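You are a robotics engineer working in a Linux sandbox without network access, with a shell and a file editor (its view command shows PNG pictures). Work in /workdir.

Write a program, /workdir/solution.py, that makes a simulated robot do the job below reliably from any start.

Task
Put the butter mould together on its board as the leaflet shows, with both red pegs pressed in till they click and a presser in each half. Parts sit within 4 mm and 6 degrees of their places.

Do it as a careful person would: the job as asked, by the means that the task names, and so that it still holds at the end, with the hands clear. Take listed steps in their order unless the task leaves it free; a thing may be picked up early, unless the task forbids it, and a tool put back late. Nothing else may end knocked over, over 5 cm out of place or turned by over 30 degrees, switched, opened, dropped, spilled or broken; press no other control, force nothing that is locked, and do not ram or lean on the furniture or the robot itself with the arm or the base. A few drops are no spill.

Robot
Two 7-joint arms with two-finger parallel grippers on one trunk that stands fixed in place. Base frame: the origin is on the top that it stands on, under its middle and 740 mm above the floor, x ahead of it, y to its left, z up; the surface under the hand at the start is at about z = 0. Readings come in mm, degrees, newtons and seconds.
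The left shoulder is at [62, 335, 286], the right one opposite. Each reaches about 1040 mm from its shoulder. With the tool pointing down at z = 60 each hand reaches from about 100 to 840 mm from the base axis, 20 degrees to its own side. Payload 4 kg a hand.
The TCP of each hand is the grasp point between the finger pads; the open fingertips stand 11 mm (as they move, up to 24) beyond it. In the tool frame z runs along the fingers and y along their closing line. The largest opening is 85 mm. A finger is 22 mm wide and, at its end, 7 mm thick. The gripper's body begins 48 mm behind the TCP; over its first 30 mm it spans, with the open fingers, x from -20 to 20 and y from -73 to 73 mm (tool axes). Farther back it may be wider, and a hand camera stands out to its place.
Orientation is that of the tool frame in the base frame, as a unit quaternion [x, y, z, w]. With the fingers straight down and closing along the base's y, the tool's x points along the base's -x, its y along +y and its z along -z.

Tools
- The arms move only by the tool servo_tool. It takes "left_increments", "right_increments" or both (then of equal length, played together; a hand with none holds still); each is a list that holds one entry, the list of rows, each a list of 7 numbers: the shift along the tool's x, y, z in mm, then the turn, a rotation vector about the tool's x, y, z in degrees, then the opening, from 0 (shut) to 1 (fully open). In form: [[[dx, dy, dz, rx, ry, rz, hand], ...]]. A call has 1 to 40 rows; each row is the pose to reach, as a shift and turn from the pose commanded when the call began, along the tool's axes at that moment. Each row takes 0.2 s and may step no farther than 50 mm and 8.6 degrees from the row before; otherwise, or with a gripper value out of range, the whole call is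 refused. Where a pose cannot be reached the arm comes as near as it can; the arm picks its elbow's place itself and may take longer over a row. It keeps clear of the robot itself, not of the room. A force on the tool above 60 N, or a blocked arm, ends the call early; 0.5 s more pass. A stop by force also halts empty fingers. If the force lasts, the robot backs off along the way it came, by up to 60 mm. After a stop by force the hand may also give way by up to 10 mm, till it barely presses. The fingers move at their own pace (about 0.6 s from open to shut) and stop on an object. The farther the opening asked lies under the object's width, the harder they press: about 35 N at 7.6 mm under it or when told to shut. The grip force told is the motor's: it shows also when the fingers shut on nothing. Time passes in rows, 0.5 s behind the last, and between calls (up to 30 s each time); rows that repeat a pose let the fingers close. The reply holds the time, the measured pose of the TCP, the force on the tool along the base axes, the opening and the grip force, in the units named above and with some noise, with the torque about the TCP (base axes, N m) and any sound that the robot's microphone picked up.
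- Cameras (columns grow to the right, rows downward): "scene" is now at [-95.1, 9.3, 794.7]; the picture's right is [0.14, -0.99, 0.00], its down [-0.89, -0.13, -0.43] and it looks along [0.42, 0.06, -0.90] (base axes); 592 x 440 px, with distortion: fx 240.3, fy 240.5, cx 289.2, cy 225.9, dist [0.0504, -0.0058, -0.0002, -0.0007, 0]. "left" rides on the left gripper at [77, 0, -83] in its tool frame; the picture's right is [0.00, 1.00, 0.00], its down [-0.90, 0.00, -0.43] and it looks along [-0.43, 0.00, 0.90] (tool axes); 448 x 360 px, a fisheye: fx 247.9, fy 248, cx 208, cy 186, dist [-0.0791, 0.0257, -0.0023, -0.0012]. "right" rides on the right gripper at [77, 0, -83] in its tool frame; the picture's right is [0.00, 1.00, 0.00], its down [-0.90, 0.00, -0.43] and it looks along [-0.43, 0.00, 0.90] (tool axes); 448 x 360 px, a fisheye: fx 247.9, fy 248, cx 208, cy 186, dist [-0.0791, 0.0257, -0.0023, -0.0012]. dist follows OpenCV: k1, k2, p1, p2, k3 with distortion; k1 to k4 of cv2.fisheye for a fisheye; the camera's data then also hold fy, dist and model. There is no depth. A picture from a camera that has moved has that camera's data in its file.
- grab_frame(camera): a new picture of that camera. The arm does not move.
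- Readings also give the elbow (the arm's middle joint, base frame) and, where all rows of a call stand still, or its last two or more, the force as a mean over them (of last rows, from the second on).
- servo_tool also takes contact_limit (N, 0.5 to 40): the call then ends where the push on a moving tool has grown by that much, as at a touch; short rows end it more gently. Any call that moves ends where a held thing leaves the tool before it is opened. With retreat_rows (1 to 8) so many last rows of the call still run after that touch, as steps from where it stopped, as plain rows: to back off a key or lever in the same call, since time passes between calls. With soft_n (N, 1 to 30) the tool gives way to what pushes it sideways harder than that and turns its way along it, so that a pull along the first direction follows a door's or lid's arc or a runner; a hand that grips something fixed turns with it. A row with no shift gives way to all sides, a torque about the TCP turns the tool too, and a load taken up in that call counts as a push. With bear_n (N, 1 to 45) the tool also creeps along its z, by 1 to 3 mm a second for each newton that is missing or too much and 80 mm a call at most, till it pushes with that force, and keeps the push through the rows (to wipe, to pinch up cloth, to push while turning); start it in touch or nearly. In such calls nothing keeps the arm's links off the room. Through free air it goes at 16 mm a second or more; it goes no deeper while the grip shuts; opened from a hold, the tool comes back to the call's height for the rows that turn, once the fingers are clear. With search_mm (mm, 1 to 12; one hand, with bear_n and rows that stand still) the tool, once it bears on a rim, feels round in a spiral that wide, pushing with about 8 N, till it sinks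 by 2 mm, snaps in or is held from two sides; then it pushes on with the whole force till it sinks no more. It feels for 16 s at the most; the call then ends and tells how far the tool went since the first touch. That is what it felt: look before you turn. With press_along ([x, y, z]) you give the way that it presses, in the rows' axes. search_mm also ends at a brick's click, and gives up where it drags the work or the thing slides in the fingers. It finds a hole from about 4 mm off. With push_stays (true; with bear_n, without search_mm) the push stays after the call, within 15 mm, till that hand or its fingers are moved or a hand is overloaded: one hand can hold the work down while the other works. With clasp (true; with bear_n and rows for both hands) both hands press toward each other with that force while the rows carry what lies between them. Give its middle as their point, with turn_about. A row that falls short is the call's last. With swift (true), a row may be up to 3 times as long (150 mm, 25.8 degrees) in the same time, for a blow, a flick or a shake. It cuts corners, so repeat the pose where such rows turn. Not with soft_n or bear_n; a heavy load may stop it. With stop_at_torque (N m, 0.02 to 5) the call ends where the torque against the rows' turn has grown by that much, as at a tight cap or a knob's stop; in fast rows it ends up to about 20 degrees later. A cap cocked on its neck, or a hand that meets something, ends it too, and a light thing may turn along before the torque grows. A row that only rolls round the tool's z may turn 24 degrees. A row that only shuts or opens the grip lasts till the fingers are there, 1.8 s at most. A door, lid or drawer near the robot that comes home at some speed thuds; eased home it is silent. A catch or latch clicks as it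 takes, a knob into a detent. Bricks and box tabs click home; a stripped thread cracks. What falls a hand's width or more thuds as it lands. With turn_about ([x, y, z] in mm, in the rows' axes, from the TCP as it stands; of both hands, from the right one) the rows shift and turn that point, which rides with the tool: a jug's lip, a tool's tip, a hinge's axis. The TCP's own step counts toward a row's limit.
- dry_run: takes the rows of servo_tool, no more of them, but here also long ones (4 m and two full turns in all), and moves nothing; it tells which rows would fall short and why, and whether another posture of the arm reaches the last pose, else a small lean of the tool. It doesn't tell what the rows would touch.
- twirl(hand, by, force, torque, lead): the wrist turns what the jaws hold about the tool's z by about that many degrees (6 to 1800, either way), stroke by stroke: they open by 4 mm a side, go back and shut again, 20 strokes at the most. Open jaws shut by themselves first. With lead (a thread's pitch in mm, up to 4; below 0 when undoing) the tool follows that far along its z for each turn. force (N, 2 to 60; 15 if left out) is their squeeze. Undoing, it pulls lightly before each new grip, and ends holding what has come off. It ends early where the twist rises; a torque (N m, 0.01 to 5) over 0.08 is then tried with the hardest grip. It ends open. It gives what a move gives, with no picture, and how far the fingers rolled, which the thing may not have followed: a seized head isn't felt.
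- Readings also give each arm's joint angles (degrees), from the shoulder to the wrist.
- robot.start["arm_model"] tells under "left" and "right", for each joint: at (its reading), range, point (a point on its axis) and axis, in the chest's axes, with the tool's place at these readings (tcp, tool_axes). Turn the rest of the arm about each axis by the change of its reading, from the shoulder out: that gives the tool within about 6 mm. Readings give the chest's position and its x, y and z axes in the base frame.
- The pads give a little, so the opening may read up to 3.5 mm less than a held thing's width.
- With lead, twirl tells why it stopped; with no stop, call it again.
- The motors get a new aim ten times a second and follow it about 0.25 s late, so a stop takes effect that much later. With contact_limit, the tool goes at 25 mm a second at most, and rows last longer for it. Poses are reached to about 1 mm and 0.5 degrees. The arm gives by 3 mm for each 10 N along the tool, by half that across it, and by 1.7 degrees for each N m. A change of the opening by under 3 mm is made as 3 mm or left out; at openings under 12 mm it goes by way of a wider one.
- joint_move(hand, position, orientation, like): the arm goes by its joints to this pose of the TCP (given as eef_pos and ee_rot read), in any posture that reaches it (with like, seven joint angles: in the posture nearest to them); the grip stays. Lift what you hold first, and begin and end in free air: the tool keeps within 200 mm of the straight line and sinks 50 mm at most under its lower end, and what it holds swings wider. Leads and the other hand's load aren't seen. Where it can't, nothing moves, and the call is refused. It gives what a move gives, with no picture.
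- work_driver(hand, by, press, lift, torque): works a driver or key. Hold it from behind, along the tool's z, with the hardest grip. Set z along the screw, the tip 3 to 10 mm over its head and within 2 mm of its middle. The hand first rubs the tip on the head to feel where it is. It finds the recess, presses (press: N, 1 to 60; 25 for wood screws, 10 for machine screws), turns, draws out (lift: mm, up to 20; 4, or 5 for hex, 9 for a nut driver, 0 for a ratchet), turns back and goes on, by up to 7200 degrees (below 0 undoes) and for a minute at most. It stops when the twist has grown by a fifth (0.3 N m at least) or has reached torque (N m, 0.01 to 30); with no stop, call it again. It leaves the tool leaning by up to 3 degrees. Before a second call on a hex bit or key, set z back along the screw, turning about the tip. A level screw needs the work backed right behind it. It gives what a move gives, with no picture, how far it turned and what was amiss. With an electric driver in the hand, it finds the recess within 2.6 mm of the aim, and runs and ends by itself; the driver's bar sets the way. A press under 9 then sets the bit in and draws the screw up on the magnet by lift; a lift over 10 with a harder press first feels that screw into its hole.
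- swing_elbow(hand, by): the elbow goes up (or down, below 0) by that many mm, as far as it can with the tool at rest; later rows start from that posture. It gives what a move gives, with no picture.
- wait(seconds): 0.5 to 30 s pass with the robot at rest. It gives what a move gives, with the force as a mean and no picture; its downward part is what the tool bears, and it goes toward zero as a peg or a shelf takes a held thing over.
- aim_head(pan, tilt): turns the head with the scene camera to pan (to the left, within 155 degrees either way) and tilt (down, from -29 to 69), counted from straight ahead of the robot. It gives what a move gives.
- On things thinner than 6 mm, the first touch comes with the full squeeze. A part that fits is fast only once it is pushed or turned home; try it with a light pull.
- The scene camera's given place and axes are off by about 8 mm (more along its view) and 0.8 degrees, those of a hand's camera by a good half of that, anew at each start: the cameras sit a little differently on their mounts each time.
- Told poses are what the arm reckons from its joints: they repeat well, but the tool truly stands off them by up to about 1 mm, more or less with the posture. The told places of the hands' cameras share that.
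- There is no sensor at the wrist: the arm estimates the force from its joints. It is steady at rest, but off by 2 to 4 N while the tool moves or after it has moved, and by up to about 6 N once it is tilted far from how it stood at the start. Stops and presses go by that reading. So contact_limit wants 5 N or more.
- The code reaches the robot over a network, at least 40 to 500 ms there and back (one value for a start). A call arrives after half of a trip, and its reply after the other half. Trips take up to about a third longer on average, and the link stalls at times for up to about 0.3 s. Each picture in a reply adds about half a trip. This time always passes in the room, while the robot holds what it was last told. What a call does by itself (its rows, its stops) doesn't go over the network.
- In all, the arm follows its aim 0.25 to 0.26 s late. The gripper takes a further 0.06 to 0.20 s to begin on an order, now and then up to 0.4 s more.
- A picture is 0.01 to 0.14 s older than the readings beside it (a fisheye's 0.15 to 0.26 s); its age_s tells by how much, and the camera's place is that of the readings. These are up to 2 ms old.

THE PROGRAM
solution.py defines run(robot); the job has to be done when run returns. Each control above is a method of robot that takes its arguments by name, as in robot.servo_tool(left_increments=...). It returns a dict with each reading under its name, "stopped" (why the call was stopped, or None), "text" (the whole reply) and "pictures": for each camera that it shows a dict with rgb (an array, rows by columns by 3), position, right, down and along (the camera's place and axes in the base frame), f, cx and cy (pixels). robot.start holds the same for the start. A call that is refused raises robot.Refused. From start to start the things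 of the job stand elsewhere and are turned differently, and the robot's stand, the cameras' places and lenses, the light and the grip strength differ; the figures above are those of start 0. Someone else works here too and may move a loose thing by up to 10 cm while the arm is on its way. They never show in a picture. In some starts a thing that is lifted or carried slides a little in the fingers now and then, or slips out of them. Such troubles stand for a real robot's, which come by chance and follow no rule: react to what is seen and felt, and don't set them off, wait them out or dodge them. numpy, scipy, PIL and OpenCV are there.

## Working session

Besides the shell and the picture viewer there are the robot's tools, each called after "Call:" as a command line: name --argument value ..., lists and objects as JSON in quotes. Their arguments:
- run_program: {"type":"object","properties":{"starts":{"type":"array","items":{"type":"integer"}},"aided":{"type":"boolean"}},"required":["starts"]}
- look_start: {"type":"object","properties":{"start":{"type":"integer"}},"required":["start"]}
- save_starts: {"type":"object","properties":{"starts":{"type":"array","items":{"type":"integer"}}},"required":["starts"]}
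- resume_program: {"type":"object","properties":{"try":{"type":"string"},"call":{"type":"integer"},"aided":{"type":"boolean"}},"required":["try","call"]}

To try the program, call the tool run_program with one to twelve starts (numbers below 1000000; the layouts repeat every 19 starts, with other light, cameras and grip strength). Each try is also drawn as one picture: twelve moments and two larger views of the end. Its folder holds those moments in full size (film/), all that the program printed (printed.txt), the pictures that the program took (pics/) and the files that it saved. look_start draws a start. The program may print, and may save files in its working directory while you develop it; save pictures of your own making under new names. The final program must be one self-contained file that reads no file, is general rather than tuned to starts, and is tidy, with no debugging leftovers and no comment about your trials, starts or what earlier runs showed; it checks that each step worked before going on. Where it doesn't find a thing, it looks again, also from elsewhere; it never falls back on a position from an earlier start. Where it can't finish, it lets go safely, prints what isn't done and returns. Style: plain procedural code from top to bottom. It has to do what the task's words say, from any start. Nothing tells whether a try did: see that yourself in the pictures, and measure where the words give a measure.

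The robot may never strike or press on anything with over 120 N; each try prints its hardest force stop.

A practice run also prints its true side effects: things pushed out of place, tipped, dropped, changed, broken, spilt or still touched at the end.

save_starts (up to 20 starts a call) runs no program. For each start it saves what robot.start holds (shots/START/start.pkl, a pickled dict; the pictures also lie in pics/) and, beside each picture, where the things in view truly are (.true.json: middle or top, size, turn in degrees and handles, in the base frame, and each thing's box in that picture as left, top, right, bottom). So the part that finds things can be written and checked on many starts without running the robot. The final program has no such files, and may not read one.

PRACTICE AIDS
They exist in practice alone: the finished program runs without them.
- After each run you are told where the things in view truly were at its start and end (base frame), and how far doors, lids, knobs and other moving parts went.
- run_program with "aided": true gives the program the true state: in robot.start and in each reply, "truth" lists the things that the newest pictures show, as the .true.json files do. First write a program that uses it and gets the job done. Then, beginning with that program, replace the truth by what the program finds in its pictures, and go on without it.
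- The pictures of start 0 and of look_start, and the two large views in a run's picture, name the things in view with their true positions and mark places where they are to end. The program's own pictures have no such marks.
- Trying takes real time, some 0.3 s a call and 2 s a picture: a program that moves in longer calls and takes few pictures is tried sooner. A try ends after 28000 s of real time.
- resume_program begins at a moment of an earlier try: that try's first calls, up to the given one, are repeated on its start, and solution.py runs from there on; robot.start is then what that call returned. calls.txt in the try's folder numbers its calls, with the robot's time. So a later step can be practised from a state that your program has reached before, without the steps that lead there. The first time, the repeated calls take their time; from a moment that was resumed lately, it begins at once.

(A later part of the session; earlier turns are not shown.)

View /workdir/dev/m.png

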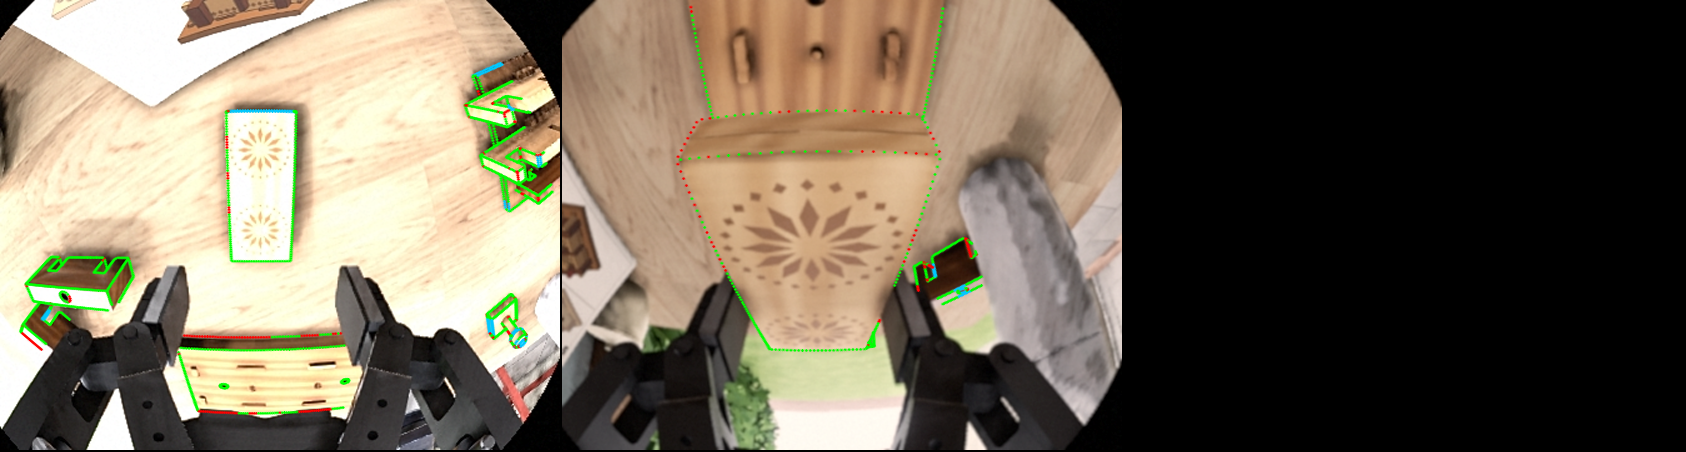

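```bash
cd /workdir; wc -l src/*.py; cat src/a_head.py src/b_shapes.py src/c_vision.py
```

```text
   70 src/a_head.py
  169 src/b_shapes.py
  179 src/c_vision.py
   76 src/d_table.py
  196 src/d_zfind.py
  210 src/e_arms.py
  153 src/f_motion.py
  304 src/g_survey.py
  188 src/h_plan.py
  290 src/i_work.py
   74 src/z_run.py
 1909 total
"""Puts the butter mould together on its board, in the leaflet's order.

Every part is found by fitting the edges of its shape to the cameras' pictures: before it is taken,
while it is held, over its place and after it is let go. Lengths are mm, angles degrees, and a pose
is a 4 x 4 matrix in the base frame.
"""
import re

import cv2
import numpy as np
from scipy.optimize import least_squares
from scipy.spatial import cKDTree
from scipy.spatial.transform import Rotation

HANDS = ("left", "right")
X, Y, Z = np.eye(3)
OPEN = 85.0  # the gripper's largest opening
SAFE_HEIGHT = 125.0  # over everything on the table but the leaflet


# ---------------------------------------------------------------- poses

def pose(position=(0, 0, 0), rotation=np.eye(3)):
    T = np.eye(4)
    T[:3, :3], T[:3, 3] = rotation, position
    return T


def turn(axis, degrees):
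    return pose(rotation=Rotation.from_rotvec(np.asarray(axis, float) * degrees, degrees=True).as_matrix())


def flat(x, y, z=0.0, yaw=0.0):
    return pose((x, y, z)) @ turn(Z, yaw)


def inv(T):
    return pose(-T[:3, :3].T @ T[:3, 3], T[:3, :3].T)


def apply(T, points):
    return np.asarray(points, float) @ T[:3, :3].T + T[:3, 3]


def twist(T):
    """The shift and the rotation vector of a pose, as six numbers."""
    return np.r_[T[:3, 3], Rotation.from_matrix(T[:3, :3]).as_rotvec(degrees=True)]


def untwist(six):
    return pose(six[:3]) @ turn(six[3:6], 1.0)


def gap(A, B):
    """The distance and the angle between two poses."""
    six = twist(inv(A) @ B)
    return np.linalg.norm(six[:3]), np.linalg.norm(six[3:])


def near(A, B, distance, angle):
    return max(np.divide(gap(A, B), (distance, angle))) < 1


def yaw_of(T):
    return np.degrees(np.arctan2(T[1, 0], T[0, 0]))


def unit(v):
    return v / (np.linalg.norm(v, axis=-1, keepdims=True) + 1e-12)


# ---------------------------------------------------------------- shapes
# An edge is (from, to, normal of one face, normal of the other, is a crease). A solid is a box
# (low corner, high corner) or an upright cylinder (x, y, radius, bottom, top).

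def slab_edges(profile, half):
    """A profile in x and z (anticlockwise), drawn out along y."""
    corners = [np.array([x, 0.0, z]) for x, z in profile]
    normals = [unit(np.cross(b - a, Y)) * -1 for a, b in zip(corners, corners[1:] + corners[:1])]
    edges = []
    for i, a in enumerate(corners):
        b = corners[(i + 1) % len(corners)]
        edges.append((a - half * Y, a + half * Y, normals[i - 1], normals[i], True))
        edges += [(a + s * half * Y, b + s * half * Y, normals[i], s * Y, True) for s in (-1, 1)]
    return edges


def box_edges(length, width, bottom, top):
    h = length / 2
    return slab_edges([(-h, bottom), (h, bottom), (h, top), (-h, top)], width / 2)


def turned_edges(profile, x=0.0, sides=24):
    """A profile in radius and z (the solid on its left), turned about an upright axis."""
    angles = np.arange(sides + 1) * 2 * np.pi / sides
    spokes = np.column_stack([np.cos(angles), np.sin(angles), 0 * angles])
    middles = unit(spokes[:-1] + spokes[1:])
    steps = np.diff(np.array(profile, float), axis=0)
    edges = []
    for k in range(sides):
        normals = [[unit(dz * middles[j] - dr * Z) for dr, dz in steps] for j in (k - 1, k)]
        ring = [[x * X + r * spokes[j] + z * Z for r, z in profile] for j in (k, k + 1)]
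        for i, (dr, dz) in enumerate(steps):
            if abs(dz) > 3:
                edges.append((ring[0][i], ring[0][i + 1], normals[0][i], normals[1][i], False))
            if i and normals[1][i - 1] @ normals[1][i] < 0.95:
                edges.append((ring[0][i], ring[1][i], normals[1][i - 1], normals[1][i], True))
    return edges


def hole_edges(x, radius, z):
    return turned_edges([(radius + 1, z), (radius, z), (radius - 1, z - 1)], x, 16)


def notched(length, height, notches, depth, bevel):
    """The profile of a board with notches (middle, width) in its lower edge, and its boxes in x and z."""
    profile, boxes, x = [(-length / 2, 0)], [(-length / 2, depth, length / 2, height)], -length / 2
    for middle, width in notches:
        a, b = middle - width / 2, middle + width / 2
        profile += [(a - bevel, 0), (a, bevel), (a, depth), (b, depth), (b, bevel), (b + bevel, 0)]
        boxes.append((x, 0, a, depth + 1))
        x = b
    boxes.append((x, 0, length / 2, depth + 1))
    return profile + [(length / 2, 0), (length / 2, height), (-length / 2, height)], boxes


def shape(edges, boxes, cylinders=(), wood=None, step=2.0):
    """Points along the edges and on the faces, with the solids that hide them."""
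    rows = []
    for a, b, n1, n2, crease in edges:
        count = max(1, int(np.linalg.norm(b - a) / step))
        rows += [np.r_[a + (b - a) * (k + 0.5) / count, unit(b - a), n1, n2, crease] for k in range(count)]
    rows = np.array(rows).reshape(-1, 13)
    boxes, cylinders = np.array(boxes, float).reshape(-1, 2, 3), np.array(cylinders, float).reshape(-1, 5)
    hulls = np.concatenate([boxes, np.array([[(x - r, y - r, z0), (x + r, y + r, z1)]
                                             for x, y, r, z0, z1 in cylinders]).reshape(-1, 2, 3)])
    low, high = hulls[:, 0].min(0), hulls[:, 1].max(0)
    tries = np.random.default_rng(0).uniform(low, high, (600, 3))
    within = [((tries > a + 1) & (tries < b - 1)).all(1) for a, b in boxes] \
        + [(np.hypot(*(tries[:, :2] - (x, y)).T) < r - 1) & (tries[:, 2] > z0 + 1) & (tries[:, 2] < z1 - 1)
           for x, y, r, z0, z1 in cylinders]
    return dict(body=tries[np.any(within, axis=0)][:40], points=rows[:, :3], along=rows[:, 3:6], n1=rows[:, 6:9], n2=rows[:, 9:12], crease=rows[:, 12] > 0,
                boxes=boxes, cylinders=cylinders, hulls=hulls, low=low, high=high, middle=(low + high) / 2,
                radius=np.linalg.norm(high - low) / 2, girths=np.sqrt(((high - low) ** 2).sum() - (high - low) ** 2) / 2, wood=wood)


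def block(length, width, bottom, top, x=0.0, y=0.0):
    return (x - length / 2, y - width / 2, bottom), (x + length / 2, y + width / 2, top)


def board_shape(length, thickness, height, notches, depth, wood, notches_up=False, extra=()):
    profile, boxes = notched(length, height, notches, depth, 2.2)
    if notches_up:
        profile = [(x, height - z) for x, z in profile[::-1]]
        boxes = [(x0, height - z1, x1, height - z0) for x0, z0, x1, z1 in boxes]
    return shape(slab_edges(profile, thickness / 2) + list(extra),
                 [((x0, -thickness / 2, z0), (x1, thickness / 2, z1)) for x0, z0, x1, z1 in boxes], wood=wood)


BOARD_TOP, PLATE_TOP, WALL_TOP = 20.0, 35.0, 76.0
END_X, SIDE_Y, HALF_X, PEG_SHAFT = 75.2, 32.0, 34.6, 67.5
TABLE = np.array([850.0, 1250.0])
SLOTS = [(-SIDE_Y, 12.8), (SIDE_Y, 12.8)]
CLEATS = [block(32, 8, 18, 27, x, y) for x in (-40, 40) for y in (-43, 43)] \
    + [block(9, 18, 18, 27, x, y) for x in (-106, 106) for y in (-SIDE_Y, SIDE_Y)]
CROCK = [(0, 0), (42, 0), (57, 30), (58, 65), (47, 95), (0, 105)]
SHAPES = {
    "board": shape(box_edges(240, 140, 0, BOARD_TOP) + hole_edges(-END_X, 4.8, BOARD_TOP)
                   + hole_edges(END_X, 4.8, BOARD_TOP), [block(240, 140, 0, BOARD_TOP)] + CLEATS,
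                   wood="pine", step=3.0),
    "plate": shape(box_edges(125, 51, 0, 15), [block(125, 51, 0, 15)], wood="light"),
    "side": board_shape(200, 12, 56, [(-END_X, 22.8), (0, 10.8), (END_X, 22.8)], 28.5, "light", notches_up=True),
    "end": board_shape(108, 22, 56, SLOTS, 28.5, "dark", extra=hole_edges(0, 6.3, 56)),
    "divider": board_shape(108, 10, 41, SLOTS, 13.5, "dark"),
    "peg": shape(turned_edges([(0, 0), (3, 0), (4, 2), (4, PEG_SHAFT), (7.5, PEG_SHAFT), (9, 69.3), (9, 85), (6, 88),
                               (0, 88)]),
                 [], [(0, 0, 4, 0, 70), (0, 0, 9, 68.5, 85), (0, 0, 6.5, 84, 88)], wood="red"),
    "presser": shape(box_edges(57, 50, 0, 14)
                     + turned_edges([(7, 14), (7, 45.5), (12.2, 50.3), (12.2, 63.2), (7, 68), (0, 68)]),
                     [block(57, 50, 0, 14)], [(0, 0, 7, 13, 68), (0, 0, 12.2, 50.3, 63.2)], wood="light"),
    "rack": shape(box_edges(140, 156, 0, 8), [block(140, 156, 0, 8)]
                  + [block(40, 6, 7, 20, 0, y + s * 9.5) for y in (-52, 0, 52) for s in (-1, 1)], wood="brown", step=3.0),
    "crock": shape(turned_edges(CROCK), [], [(0, 0, 50, 0, 95), (0, 0, 59, 25, 75), (0, 0, 14, 90, 119)], wood="glaze"),
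    "leaflet": shape(box_edges(420, 0.2, 0, 297), [block(420, 0.2, 0, 297)], step=5.0),
    "block": shape(box_edges(40, 90, 0, 46), [block(40, 90, 0, 46)], wood="brown"),
}
# The board's colour is judged on its rim, which the mould leaves bare.
SHAPES["board"]["body"] = np.random.default_rng(0).permutation(
    [(x, y, 16.0) for x in range(-110, 111, 20) for y in (-62, 62)] + [(x, y, 16.0) for x in (-113, 113) for y in range(-49, 50, 14)])

# The leaflet's steps, with the places of their parts on the board.
STEPS = [("plate", [flat(0, 0, BOARD_TOP)]),
         ("side", [flat(0, y, BOARD_TOP) for y in (-SIDE_Y, SIDE_Y)]),
         ("end", [flat(x, 0, BOARD_TOP, 90) for x in (-END_X, END_X)]),
         ("divider", [flat(0, 0, PLATE_TOP, 90)]),
         ("peg", [flat(x, 0, WALL_TOP - PEG_SHAFT) for x in (-END_X, END_X)]),
         ("presser", [flat(x, 0, PLATE_TOP) for x in (-HALF_X, HALF_X)])]
ENTRY = {"plate": 9.0, "side": 15.0, "end": 56.0, "divider": 41.0, "peg": PEG_SHAFT, "presser": 41.0}  # how deep each goes in


def finger_reach(width):
    """How far the fingertips stand beyond the TCP at this opening."""
    return 11.0 + 54.0 * (np.sqrt(1 - ((width / 2 - 5.1) / 57.15) ** 2) - 0.756)


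def gripper_outline(width):
    """The gripper's palm, pads and links, a little too large; its x points back along the tool and its z to the camera."""
    back, y = -finger_reach(width), width / 2
    swing = np.arcsin((y - 5.1) / 57.15)
    inner, outer = (back + 44.7, y + 7.6), (back + 51.2, y + 25.5)
    elbow = (83.2 - 31.8 * np.sin(0.59 - swing), 30.6 + 31.8 * np.cos(0.59 - swing))
    links = [((76.7, 12.7), inner, 7, 20), (elbow, outer, 8.5, 14.5), (outer, inner, 7, 9), (inner, (back + 21, y + 9), 7, 9)]
    boxes = [((61, -45, -30), (150, 45, 30))] + [((back - 1, a, -12), (back + 39, b, 12))
                                                 for a, b in ((y - 0.3, y + 8.3), (-y - 8.3, -y + 0.3))]
    return shape([], boxes, [(x, side * y, radius, -half, half) for a, b, radius, half in links for side in (-1, 1)
                             for x, y in np.linspace(a, b, int(np.hypot(*np.subtract(a, b)) / radius) + 1)])


def ray_entries(form, T, origin, rays, shrink=0.0):
    """How far along each ray it first enters the shape; infinite where it misses."""
    o, d = apply(inv(T), origin), rays @ T[:3, :3]
    d = np.where(np.abs(d) < 1e-9, 1e-9, d)
    first = np.full(len(d), np.inf)
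    to_middle = form["middle"] - o
    close = to_middle @ to_middle - (d @ to_middle) ** 2 < form["radius"] ** 2
    d, spans = d[close], []
    for low, high in form["boxes"]:
        a, b = (low + shrink - o) / d, (high - shrink - o) / d
        spans.append((np.minimum(a, b).max(1), np.maximum(a, b).min(1)))
    for x, y, radius, bottom, top in form["cylinders"]:
        c, flat_square = o[:2] - (x, y), (d[:, :2] ** 2).sum(1)
        middle = -(d[:, :2] @ c) / flat_square
        square = middle ** 2 - (c @ c - (radius - shrink) ** 2) / flat_square
        half = np.sign(square) * np.sqrt(np.abs(square))
        a, b = (bottom + shrink - o[2]) / d[:, 2], (top - shrink - o[2]) / d[:, 2]
        spans.append((np.maximum(middle - half, np.minimum(a, b)), np.minimum(middle + half, np.maximum(a, b))))
    first[close] = np.min([np.where((a < b) & (b > 0), a, np.inf) for a, b in spans], axis=0)
    return first


# ---------------------------------------------------------------- pictures

BEVEL, SWELL = 0.25, 0.2  # how far edges lie inside the shapes as a rule, and how much that varies
FAR = 1e4  # the depth of a pixel that nothing known stands in front of


def told_pose(picture):
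    axes = np.column_stack([picture["right"], picture["down"], picture["along"]])
    return pose(picture["position"], Rotation.from_matrix(axes).as_matrix())


def make_view(picture, told, mount, balls, hiders):
    """A picture with its camera's data. mount is how far the camera sits off its told pose;
    balls are the arms, and hiders are posed shapes that may stand in the view."""
    rgb = np.asarray(picture["rgb"])[..., :3].astype(np.float32)
    view = dict(told=told, T=told @ untwist(mount), hiders=hiders, fisheye=picture.get("model") == "fisheye",
                focal=np.array([picture["f"], picture.get("fy", picture["f"])]),
                centre=np.array([picture["cx"], picture["cy"]]), dist=np.array(picture.get("dist", np.zeros(5))),
                signal=rgb @ np.float32([[1 / 3, 1.6, 0], [1 / 3, -1.6, 1.6], [1 / 3, 0, -1.6]]),
                tint=np.log(cv2.GaussianBlur(rgb, (0, 0), 0.8) + 8) @ np.float32([[1 / 3, 1, 0], [1 / 3, -1, 1], [1 / 3, 0, -1]]))
    pixels = pixel_grid(view)
    view["rays"] = rays_of(view, pixels)
    free = (pixels > 3).all(2) & (pixels < pixels[-1, -1] - 3).all(2)
    if view["fisheye"]:
        free &= np.linalg.norm((pixels - view["centre"]) / view["focal"], axis=2) < 0.95
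    to_balls = balls[:, :3] - view["T"][:3, 3]
    grazing = np.sqrt(np.maximum((to_balls ** 2).sum(1) - balls[:, 3] ** 2, 1))
    depth = np.where(view["rays"][::4, ::4] @ to_balls.T > grazing, grazing - balls[:, 3], FAR).min(2)
    view["depth"] = free * np.kron(depth, np.ones((4, 4)))[:len(free), :free.shape[1]]
    return view


def pixel_grid(view):
    return np.moveaxis(np.indices(view["tint"].shape[:2])[::-1], 0, 2).astype(float)


def lens(view, square):
    k = view["dist"]
    if view["fisheye"]:
        return 1 + square * (k[0] + square * (k[1] + square * (k[2] + square * k[3])))
    return 1 + square * (k[0] + square * k[1])


def project(view, points):
    c = (points - view["T"][:3, 3]) @ view["T"][:3, :3]
    side = np.hypot(c[..., 0], c[..., 1]) + 1e-9
    r = np.minimum(np.arctan2(side, c[..., 2]), 1.5)
    r = r if view["fisheye"] else np.tan(np.minimum(r, 1.1))
    return view["centre"] + view["focal"] * c[..., :2] * (r * lens(view, r * r) / side)[..., None]


def rays_of(view, pixels):
    n = (pixels - view["centre"]) / view["focal"]
    bent = np.linalg.norm(n, axis=-1) + 1e-9
    r = bent
    for _ in range(6):
        r = bent / lens(view, r * r)
    r = r if view["fisheye"] else np.arctan(r)
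    return np.concatenate([n * (np.sin(r) / bent)[..., None], np.cos(r)[..., None]], -1) @ view["T"][:3, :3].T


def on_level(view, rays, z=0.0):
    origin = view["T"][:3, 3]
    return origin + rays * ((z - origin[2]) / np.minimum(rays[..., 2], -1e-3))[..., None]


def lookup(image, pixels):
    """The image's values at the nearest pixels; outside it, those of its border."""
    columns, rows = np.moveaxis((pixels + 0.5).astype(int), -1, 0)
    return image[rows.clip(0, image.shape[0] - 1), columns.clip(0, image.shape[1] - 1)]


def sample(image, pixels, interpolation=cv2.INTER_LINEAR):
    """The image at these pixels, which have two leading axes."""
    return cv2.remap(image, np.ascontiguousarray(pixels, np.float32), None, interpolation,
                     borderMode=cv2.BORDER_REPLICATE)


def unhidden(view, points, solids):
    origin = view["T"][:3, 3]
    reach = np.linalg.norm(points - origin, axis=1)
    rays = (points - origin) / reach[:, None]
    seen = lookup(view["depth"], project(view, points)) > reach
    for form, T in solids + view["hiders"]:
        seen[seen] = ray_entries(form, T, origin, rays[seen], 0.4) > reach[seen] - 0.3
    return seen


def visible_edges(view, pieces, T, others):
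    """The edge points of rigidly joined pieces (shape, pose in T) that a view shows, in T's frame."""
    eye = apply(inv(T), view["T"][:3, 3])
    points, along, outward, outline = [], [], [], []
    for form, P in pieces:
        to_eye = apply(inv(P), eye) - form["points"]
        a, b = (to_eye * form["n1"]).sum(1) > 0, (to_eye * form["n2"]).sum(1) > 0
        keep = (a != b) | (a & form["crease"])
        points.append(apply(P, form["points"][keep]))
        along.append(form["along"][keep] @ P[:3, :3].T)
        outward.append(unit(form["n1"] + form["n2"])[keep] @ P[:3, :3].T)
        outline.append((a != b)[keep])
    seen = unhidden(view, apply(T, np.vstack(points)), [(form, T @ P) for form, P in pieces] + others)
    points, along, outward, outline = [np.concatenate(rows)[seen] for rows in (points, along, outward, outline)]
    pixels = project(view, apply(T, points))
    tangent, swell = [project(view, apply(T, points + way)) - pixels for way in (along, outward)]
    weight = np.minimum(2 * np.linalg.norm(tangent, axis=1), 2.5) / 2.5 * np.where(outline, 1.0, 0.5)
    tangent = unit(tangent)
    normal = tangent[:, ::-1] * (1, -1)
    crowded = np.zeros(len(points), bool)
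    if len(points):
        i, j = cKDTree(pixels).query_pairs(4.0, output_type="ndarray").T
        apart = np.abs(((pixels[i] - pixels[j]) * normal[i]).sum(1))
        close = (np.abs((normal[i] * normal[j]).sum(1)) > 0.95) & (apart > 0.7) & (apart < 3.0)
        crowded[i[close]] = crowded[j[close]] = True
    return dict(points=points, pixels=pixels, normal=normal, weight=weight, crowded=crowded, swell=(swell * normal).sum(1))


def pixel_motion(view, T, points):
    """How the pixels of T's points move with a small twist in T's own frame: (point, 2, 6)."""
    moved = np.stack([points] + [apply(untwist(0.1 * six), points) for six in np.eye(6)])
    pixels = project(view, apply(T, moved))
    return np.moveaxis(pixels[1:] - pixels[0], 0, 2) / 0.1


def edge_profiles(view, pixels, normal, span):
    """The contrast across each edge point, every half pixel out to the span on both sides."""
    steps = np.arange(-span - 1, span + 1.1, 0.5)
    line = pixels[:, None] + steps[:, None] * normal[:, None]
    aside = (normal[:, ::-1] * (1, -1))[:, None]
    colours = sum(sample(view["signal"], line + s * aside, cv2.INTER_CUBIC) for s in (-1.2, 0, 1.2)) / 3
    slope = (colours[:, 4:] - colours[:, :-4] + colours[:, 3:-1] - colours[:, 1:-3]) / 3
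    return steps[2:-2], np.linalg.norm(slope, axis=2) / (colours[..., 0].mean(1, keepdims=True) + 25)


def nearest_edges(view, edges, reach):
    """For each edge point the offset to the likeliest edge in the picture, and how clear that is."""
    steps, contrast = edge_profiles(view, edges["pixels"], edges["normal"], np.ceil(2 * reach + 1))
    before, here, after = contrast[:, :-2], contrast[:, 1:-1], contrast[:, 2:]
    merit = np.where((here > before) & (here >= after), here, 0) * np.exp(-0.5 * (steps[1:-1] / reach) ** 2)
    pick = (np.arange(len(merit)), merit.argmax(1))
    before, here, after = before[pick], here[pick], after[pick]
    offset = steps[1:-1][pick[1]] + 0.25 * (before - after) / np.minimum(before + after - 2 * here, -1e-9)
    found = merit[pick] > 0
    return np.where(found, offset, 9.0), np.where(found, here ** 2 / (here ** 2 + 0.035 ** 2), 0)


def fit_pose(pieces, T, views, others, slack, prior=None, axes=np.eye(3), reaches=(4, 2.5, 1.5, 1, 1)):
    """Moves rigid pieces till their edges lie on those of the pictures.

    slack is how far (three shifts, three turns about the pieces' middle, along axes) the pose may lie
    off the prior; the edges may also lie a little inside the shapes, being bevelled. Gives the pose and its quality: the mean of the share of all visible edges that are
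    confirmed and of that share among the edges of the direction that is confirmed least.
    """
    prior = T if prior is None else prior
    pivot = pose(apply(pieces[0][1], pieces[0][0]["middle"]), prior[:3, :3].T @ axes)
    pieces = [(form, inv(pivot) @ P) for form, P in pieces]
    T, prior, stiffness = T @ pivot, prior @ pivot, 1 / np.r_[np.maximum(slack, 1e-3), SWELL] ** 2
    for reach in reaches:
        table = [np.zeros((0, 11))]
        for view in views:
            edges = visible_edges(view, pieces, T, others)
            if len(edges["points"]) > 4:
                motion = np.einsum("ni,nij->nj", edges["normal"], pixel_motion(view, T, edges["points"]))
                table.append(np.column_stack([motion, edges["swell"], *nearest_edges(view, edges, reach), edges["weight"],
                                              edges["crowded"]]))
        table = np.vstack(table)
        motion, (offset, clear, weight, crowded) = table[:, :7], table[:, 7:].T
        weight = weight * (1 - 0.85 * crowded)
        step, drift = np.r_[np.zeros(6), -BEVEL], np.r_[twist(inv(prior) @ T), BEVEL]
        for _ in range(4):
            trust = weight * clear / (1 + ((offset - motion @ step) / (0.6 * reach)) ** 2) ** 2
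            step = np.linalg.solve((motion.T * trust) @ motion + np.diag(stiffness), motion.T @ (trust * offset) - stiffness * drift)
        T = T @ untwist(step)
    confirmed = weight * clear * (np.abs(offset - motion @ step) < 1.2 + crowded)
    shifts = unit(motion[:, :3] @ T[:2, :3].T)
    sizes, ways = np.linalg.eigh((shifts.T * weight) @ shifts)
    shifts = shifts @ ways / np.sqrt(sizes + 0.015 * sizes.sum() + 0.3)
    least = np.linalg.eigvalsh((shifts.T * confirmed) @ shifts)[0]
    return untwist(twist(T @ inv(pivot))), (confirmed.sum() + least * weight.sum()) / (2 * weight.sum() + 1.5)
```

```bash
cd /workdir; cat src/d_table.py src/d_zfind.py
```

```text
# ---------------------------------------------------------------- the table top

def depth_image(view, solids):
    """How far each pixel's ray runs before it meets the robot, a hider or one of these solids."""
    rays, (height, width) = view["rays"][::2, ::2], view["depth"].shape
    depth = np.full(rays.shape[:2], FAR)
    for form, T in view["hiders"] + solids:
        depth = np.minimum(depth, ray_entries(form, T, view["T"][:3, 3], rays.reshape(-1, 3)).reshape(depth.shape))
    return np.minimum(np.kron(depth, np.ones((2, 2)))[:height, :width], view["depth"])


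def inside(box, points, margin=0.0):
    T, low, high = box
    local = apply(inv(T), points)[..., :2]
    return ((local > np.array(low[:2]) + margin) & (local < np.array(high[:2]) - margin)).all(-1)


def bare_wood(view, table, usual=None):
    """The pixels that show the table's own colour, and that colour; it is near the usual one if that is known."""
    pixels = (depth_image(view, []) == FAR) & inside(table, on_level(view, view["rays"]), 10)
    like = lambda colour: pixels & (np.abs(view["tint"] - colour) < (0.6, 0.06, 0.07)).all(2)
    sure = pixels if usual is None else like(usual)
    if sure.sum() > 2000:
        usual = np.median(view["tint"][sure], axis=0)
    elif usual is None:
        usual = np.median(view["tint"][view["depth"] == FAR], axis=0)
    return like(usual), usual


def grain_matches(a, b, table):
    """Pairs of pixels in two views that show the same patch of the table's grain."""
    middle = (a["T"][:3, 3] + b["T"][:3, 3]) / 2 * (1, 1, 0)
    grid = middle + np.dstack([*np.meshgrid(*[np.arange(-280.0, 281)] * 2), np.zeros((561, 561))])
    maps, usable = [], True
    for view in (a, b):
        pixels = project(view, grid)
        light = sample(np.ascontiguousarray(view["tint"][..., 0]), pixels, cv2.INTER_CUBIC)
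        maps.append(cv2.GaussianBlur(light, (0, 0), 1.0) - cv2.GaussianBlur(light, (0, 0), 5.0))
        usable = usable & (cv2.blur(np.float32(lookup(bare_wood(view, table)[0], pixels)), (47, 47)) > 0.97)
    pairs, patch, reach = [], 20, 16
    for row, column in np.argwhere(usable[40:-40:20, 40:-40:20]) * 20 + 40:
        cut = lambda image, half: image[row - half:row + half + 1, column - half:column + half + 1]
        likeness = cv2.matchTemplate(cut(maps[1], patch + reach), cut(maps[0], patch), cv2.TM_CCOEFF_NORMED)
        _, best, _, (i, j) = cv2.minMaxLoc(likeness)
        if best < 0.6 or min(i, j) < 1 or max(i, j) >= 2 * reach:
            continue
        n = likeness[j - 1:j + 2, i - 1:i + 2]
        mixed = (n[0, 2] + n[2, 0] - n[2, 2] - n[0, 0]) / 4
        bend = np.array([[2 * best - n[1, 2] - n[1, 0], mixed], [mixed, 2 * best - n[2, 1] - n[0, 1]]])
        if np.linalg.eigvalsh(bend)[0] > 0.003:
            shift = np.array([i, j]) - reach + np.linalg.solve(bend, (n[1, 2] - n[1, 0], n[2, 1] - n[0, 1])) / 2
            pairs.append([project(a, grid[row, column]), project(b, grid[row, column] + np.r_[shift, 0])])
    return np.array(pairs).reshape(-1, 2, 2)


def find_mount(views, table):
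    """How a hand camera sits off its told place: so that its views of the table's grain agree."""
    def remount(mount):
        for view in views:
            view["T"] = view["told"] @ untwist(mount)

    def misses(mount):
        remount(mount)
        return np.concatenate([(on_level(a, rays_of(a, pairs[:, 0])) - on_level(b, rays_of(b, pairs[:, 1])))[:, :2].ravel()
                               for a, b, pairs in matches] + [mount / (12, 12, 25, 1.5, 1.5, 1.5)])

    mount = twist(inv(views[0]["told"]) @ views[0]["T"])
    for scale in (2.0, 0.6):
        matches = [(a, b, grain_matches(a, b, table)) for k, a in enumerate(views) for b in views[:k]]
        mount = least_squares(misses, mount, loss="cauchy", f_scale=scale, x_scale=(1, 1, 1, 0.2, 0.2, 0.2)).x
        agreeing = (np.abs(misses(mount)[:-6]).reshape(-1, 2).max(1) < 1.5).sum()
    for view in views:
        view["rays"] = rays_of(view, pixel_grid(view))
    return mount, agreeing


# ---------------------------------------------------------------- finding things
# A colour is a tint (brightness, red over green, green over blue, as logarithms less the table's)
# with the lower triangle of the matrix that spreads it.

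COLOURS = {
    "table": [((0.0, 0.0, 0.0), (0.28, -0.022, 0.021, -0.016, 0.008, 0.014))],
    "pine": [((-0.1, 0.13, 0.15), (0.22, -0.036, 0.026, -0.024, 0.013, 0.026))],
    "light": [((0.14, 0.03, 0.1), (0.24, -0.042, 0.028, -0.036, 0.027, 0.022)),
              ((-0.55, 0.13, 0.18), (0.3, -0.03, 0.03, -0.037, 0.028, 0.04))],
    "dark": [((-0.27, 0.17, 0.02), (0.27, -0.068, 0.056, -0.06, 0.06, 0.03)),
             ((-0.86, 0.26, 0.22), (0.38, -0.047, 0.094, -0.074, 0.092, 0.049)),
             ((-1.45, 0.45, 0.43), (0.28, -0.031, 0.073, 0.017, 0.103, 0.09))],
    "brown": [((-0.68, 0.2, 0.18), (0.43, -0.036, 0.03, -0.028, 0.025, 0.038))],
    "red": [((-0.34, 0.62, -0.01), (0.35, -0.112, 0.13, -0.082, 0.016, 0.06))],
    "glaze": [((-0.77, 0.36, 0.24), (0.28, -0.052, 0.053, -0.091, 0.099, 0.05)),
              ((0.15, -0.1, -0.08), (0.3, -0.015, 0.02, -0.041, 0.01, 0.021))],
    "paper": [((0.36, -0.13, -0.15), (0.22, -0.018, 0.028, -0.012, 0.012, 0.02))],
}


def add_clues(view, table_colour):
    """Gives a view how likely each pixel is to show each colour, and the direction of its edges."""
    tint, densities = view["tint"] - np.float32(table_colour), {}
    for name, parts in COLOURS.items():
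        densities[name] = 0
        for mean, triangle in parts:
            spread = np.zeros((3, 3), np.float32)
            spread[np.tril_indices(3)] = triangle
            square = (((tint - np.float32(mean)) @ np.linalg.inv(spread).T) ** 2).sum(2)
            densities[name] += (1 + square / 10) ** -6.5 / (16 * spread.diagonal().prod() * len(parts))
    rivals = densities["table"] + 0.1 * sum(densities.values()) + 0.3
    view["likely"] = {name: density / (density + rivals) for name, density in densities.items()}
    smooth = cv2.GaussianBlur(view["signal"], (0, 0), 0.8)
    gx, gy = [cv2.Sobel(smooth, -1, *order) / (8 * smooth[..., :1] + 200) for order in ((1, 0), (0, 1))]
    xx, yy, xy = (gx * gx).sum(2), (gy * gy).sum(2), (gx * gy).sum(2)
    view["edges"] = cv2.GaussianBlur(np.dstack([yy - xx, -2 * xy]) / (xx + yy + 0.03 ** 2)[..., None], (0, 0), 1.5)
    return view


def posed(poses, points, origin=1.0):
    return np.einsum("nij,mj->nmi", poses[:, :3, :3], points) + origin * poses[:, None, :3, 3]


def sighted(view, depth, points):
    """The pixels of these points, and how much the view tells about each: nothing where it is hidden."""
    pixels, reach = project(view, points), np.linalg.norm(points - view["T"][:3, 3], axis=-1)
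    return pixels, (lookup(depth, pixels) > reach - 4) * np.minimum(450 / reach, 1.5) ** 2


def colour_score(wood, points, views, depths):
    """For each row of points, how well the views show the colour there (0 to 1)."""
    total, amount = 0.0, 0.06 * points.shape[1]
    for view, depth in zip(views, depths):
        pixels, weight = sighted(view, depth, points)
        total, amount = total + (weight * lookup(view["likely"][wood], pixels)).sum(1), amount + weight.sum(1)
    return total / amount


def edge_score(form, poses, views, depths):
    """For each pose, how well the views show edges along the shape's (about 0 to 1)."""
    keep = np.flatnonzero(form["crease"] | (np.arange(len(form["crease"])) % 3 == 0))
    keep = np.random.default_rng(0).permutation(keep)[:90]
    points, along = posed(poses, form["points"][keep]), posed(poses, form["along"][keep], 0)
    total, amount = 0.0, 4.0
    for view, depth in zip(views, depths):
        to_eye = np.einsum("nji,nj->ni", poses[:, :3, :3], view["T"][:3, 3] - poses[:, :3, 3])[:, None] - form["points"][keep]
        a, b = (to_eye * form["n1"][keep]).sum(2) > 0, (to_eye * form["n2"][keep]).sum(2) > 0
        pixels, weight = sighted(view, depth, points)
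        u, v = np.moveaxis(project(view, points + along) - pixels, 2, 0)
        weight = weight * np.where(a != b, 1.0, 0.4 * (a & form["crease"][keep]))
        field = lookup(view["edges"], pixels)
        fit = (field[..., 0] * (u * u - v * v) + field[..., 1] * 2 * u * v) / (u * u + v * v + 0.01)
        total, amount = total + (weight * fit).sum(1), amount + weight.sum(1)
    return total / amount


def best_poses(form, poses, views, depths, count, spacing):
    """The few poses, well apart, at which the shape's colour and edges suit the views best."""
    for body, kept in ((8, 4000), (40, 1000)):
        score = np.concatenate([colour_score(form["wood"], posed(some, form["body"][:body]), views, depths)
                                for some in np.array_split(poses, len(poses) // 4000 + 1)])
        order = np.argsort(-score)[:kept]
        poses, score = poses[order], score[order]
    score, best = score + 1.5 * edge_score(form, poses, views, depths), []
    middles = posed(poses, form["middle"][None])[:, 0]
    while len(best) < count and score.max() > 0.3:
        best.append(poses[score.argmax()])
        turned = np.abs(poses[:, :3, 0] @ best[-1][:3, 0]) < 0.95
        apart = np.linalg.norm(middles - middles[score.argmax()], axis=1) > spacing
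        score = np.where(apart | (turned & (len(form["boxes"]) > 0)), score, -1)
    return best


def search_level(form, rest, span, cells, views, depths, count):
    """The likeliest poses of a shape that rests so over one of the cells, turned by up to span degrees."""
    if len(cells) > 5000:
        heights = np.percentile(apply(rest, form["body"])[:, 2], (20, 50, 80))
        score = colour_score(form["wood"], cells[:, None] + heights[:, None] * Z, views, depths)
        cells = cells[np.argsort(-score)[:min((score > 0.2).sum(), 1500)]]
    turns = np.array([turn(Z, yaw) @ rest for yaw in np.arange(0, span, max(400 / form["radius"], 3))])
    poses = np.tile(turns, (len(cells), 1, 1))
    poses[:, :3, 3] += np.repeat(cells, len(turns), axis=0)
    return best_poses(form, poses, views, depths, count, 0.2 * form["radius"] + 4) if len(cells) else []


def ground_map(others):
    """Gives a function for the height of the table, or of the solids on it, under any points."""
    corner, sky = np.array([-400, -1000]), 1e5 * Z
    cells = cells_in((np.eye(4), corner, (1000, 1000)), 2.0)
    rays, heights = unit(cells - sky), np.zeros(len(cells))
    for form, T in others:
        heights = np.maximum(heights, sky[2] + rays[:, 2] * ray_entries(form, T, sky, rays))
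    return lambda points: lookup(heights.reshape(1000, 700), (points[..., :2] - corner) / 2)


def search_fallen(form, rests, cells, views, others, count):
    """The likeliest poses of a shape that lies anyhow over one of the cells, on the table or on other things."""
    random, ground, depths = np.random.default_rng(0), ground_map(others), [depth_image(view, others) for view in views]
    alike = [depth_image(view, [solid for solid in others if solid[0]["wood"] == form["wood"]]) for view in views]
    views = [dict(view, likely={form["wood"]: np.minimum(view["likely"][form["wood"]], np.where(depth < FAR, 0.35, 1))})
             for view, depth in zip(views, alike)]
    skin = np.vstack([random.permutation(form["points"])[:60], form["body"][:15]]) - form["middle"]

    def resting(middles, turns, on_top):
        poses = np.tile(np.eye(4), (len(middles), 1, 1))
        poses[:, :3, :3], poses[:, :2, 3] = turns.as_matrix(), middles[:, :2]
        points = posed(poses, skin)
        poses[:, 2, 3] = (ground(points) * on_top[:, None] - points[..., 2]).max(1)
        return poses @ pose(-form["middle"])

    score = np.max([colour_score(form["wood"], (cells + (ground(cells) + rise)[:, None] * Z)[:, None], views, depths)
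                    for rise in (5, 15, 30)], axis=0)
    cells, size = cells[np.argsort(-score)[:int(12 * form["radius"])]], 60000
    middles, on_top = random.choice(cells, size) + random.normal(0, 3, (size, 3)), random.random(size) < 0.75
    rests = Rotation.from_rotvec(random.choice(rests, size), degrees=True)
    leans = Rotation.from_rotvec(random.normal(0, 1, (size, 3)) * random.choice((0, 0, 0.15, 0.5), (size, 1)))
    turns = Rotation.from_rotvec(random.uniform(0, 2 * np.pi, (size, 1)) * Z) * leans * rests
    poses = resting(middles, turns, on_top)
    order = np.argsort(-colour_score(form["wood"], posed(poses, form["body"][:16]), views, depths))[:5000]
    poses, on_top = poses[order], on_top[order]
    rate = lambda poses: colour_score(form["wood"], posed(poses, form["body"]), views, depths) \
        + 1.5 * edge_score(form, poses, views, depths)
    score = rate(poses)
    for kept, spread in zip(np.geomspace(1000, 150, 40).astype(int), np.geomspace(7, 1.5, 40)):
        order = np.argsort(-score)[:kept]
        poses, on_top, score = poses[order], on_top[order], score[order]
        change = random.normal(0, spread, (kept, 6)) * (random.random((kept, 6)) < 0.45)
        turns = Rotation.from_matrix(poses[:, :3, :3]) * Rotation.from_rotvec(change[:, 3:] / form["girths"])
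        tried = resting(posed(poses, form["middle"][None])[:, 0] + change[:, :3], turns, on_top)
        better = rate(tried)
        poses[better > score], score = tried[better > score], np.maximum(better, score)
    best, marks = [], posed(poses, np.array([form["low"], form["high"]]).mean(0) + np.diag(form["high"] - form["low"]) / 2)
    while len(best) < count and score.max() > 0.3:
        best.append(poses[score.argmax()])
        score = np.where(np.abs(marks - marks[score.argmax()])[:, 2 * (not len(form["boxes"])):].max((1, 2)) > 7, score, -1)
    return best


def cells_in(box, step):
    T, low, high = box
    x, y = np.meshgrid(np.arange(low[0], high[0], step), np.arange(low[1], high[1], step))
    return apply(T, np.column_stack([x.ravel(), y.ravel(), 0 * x.ravel()]))


def find_table(view):
    """The table top as a box whose x points to the wall: the place that holds the most wood, with the least round it."""
    tint = view["tint"] - bare_wood(view, (np.eye(4), (-50, -300), (400, 300)))[1]
    warmth = np.minimum(tint[..., 1] + 0.05, tint[..., 2]) + 0.08 * np.maximum(tint[..., 0], 0)
    votes = np.float32(np.clip((warmth + 0.07) / 0.03, -1, 1) * (view["depth"] == FAR))
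    grid, places = cells_in((np.eye(4), (-1400, -1400), (1400, 1400)), 10.0).reshape(280, 280, 3), []
    ahead = (grid[..., 0] > 0) & (np.abs(grid[..., :2]) < TABLE / 2).all(2)
    for yaw in range(-80, 81):
        tally = lookup(votes, project(view, apply(turn(Z, yaw), grid)))
        inner, outer = [cv2.boxFilter(tally, -1, (int(x), int(y)), normalize=False) for x, y in (TABLE / 10, TABLE / 10 + 12)]
        score = (2 * inner - outer)[ahead]
        places.append((score.max(), yaw, grid[ahead][score.argmax()]))
    _, yaw, middle = max(places, key=lambda place: place[0])
    return turn(Z, yaw) @ pose(middle), -TABLE / 2, TABLE / 2


def find_leaflet(views, table):
    """The pose of the leaflet's leaning face: paper just inside its rim, and none just outside."""
    depths = [depth_image(view, []) for view in views]
    poses = np.array([pose(cell) @ turn(Z, yaw_of(table[0]) - 90 + yaw) @ turn(X, -27) for yaw in range(-30, 31, 3)
                      for cell in cells_in((table[0], (0, -450), (330, 450)), 12.0) + 3 * Z])
    angles = np.radians(np.arange(0, 360, 6))
    rim = np.column_stack([np.cos(angles), 0 * angles, np.sin(angles)])
    rim /= np.abs(rim).max(1, keepdims=True)
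    margins = np.resize((10, 18, 45), 60)[:, None] * rim
    for count, kept in ((4, 3000), (1, 1)):
        inner, outer = [colour_score("paper", posed(poses, (rim * (210, 0, 148) + 148 * Z + way * margins)[::count]),
                                     views, depths) for way in (-1, 1)]
        poses = poses[np.argsort(outer - inner)[:kept]]
    return poses[0], (inner - outer).max()
```

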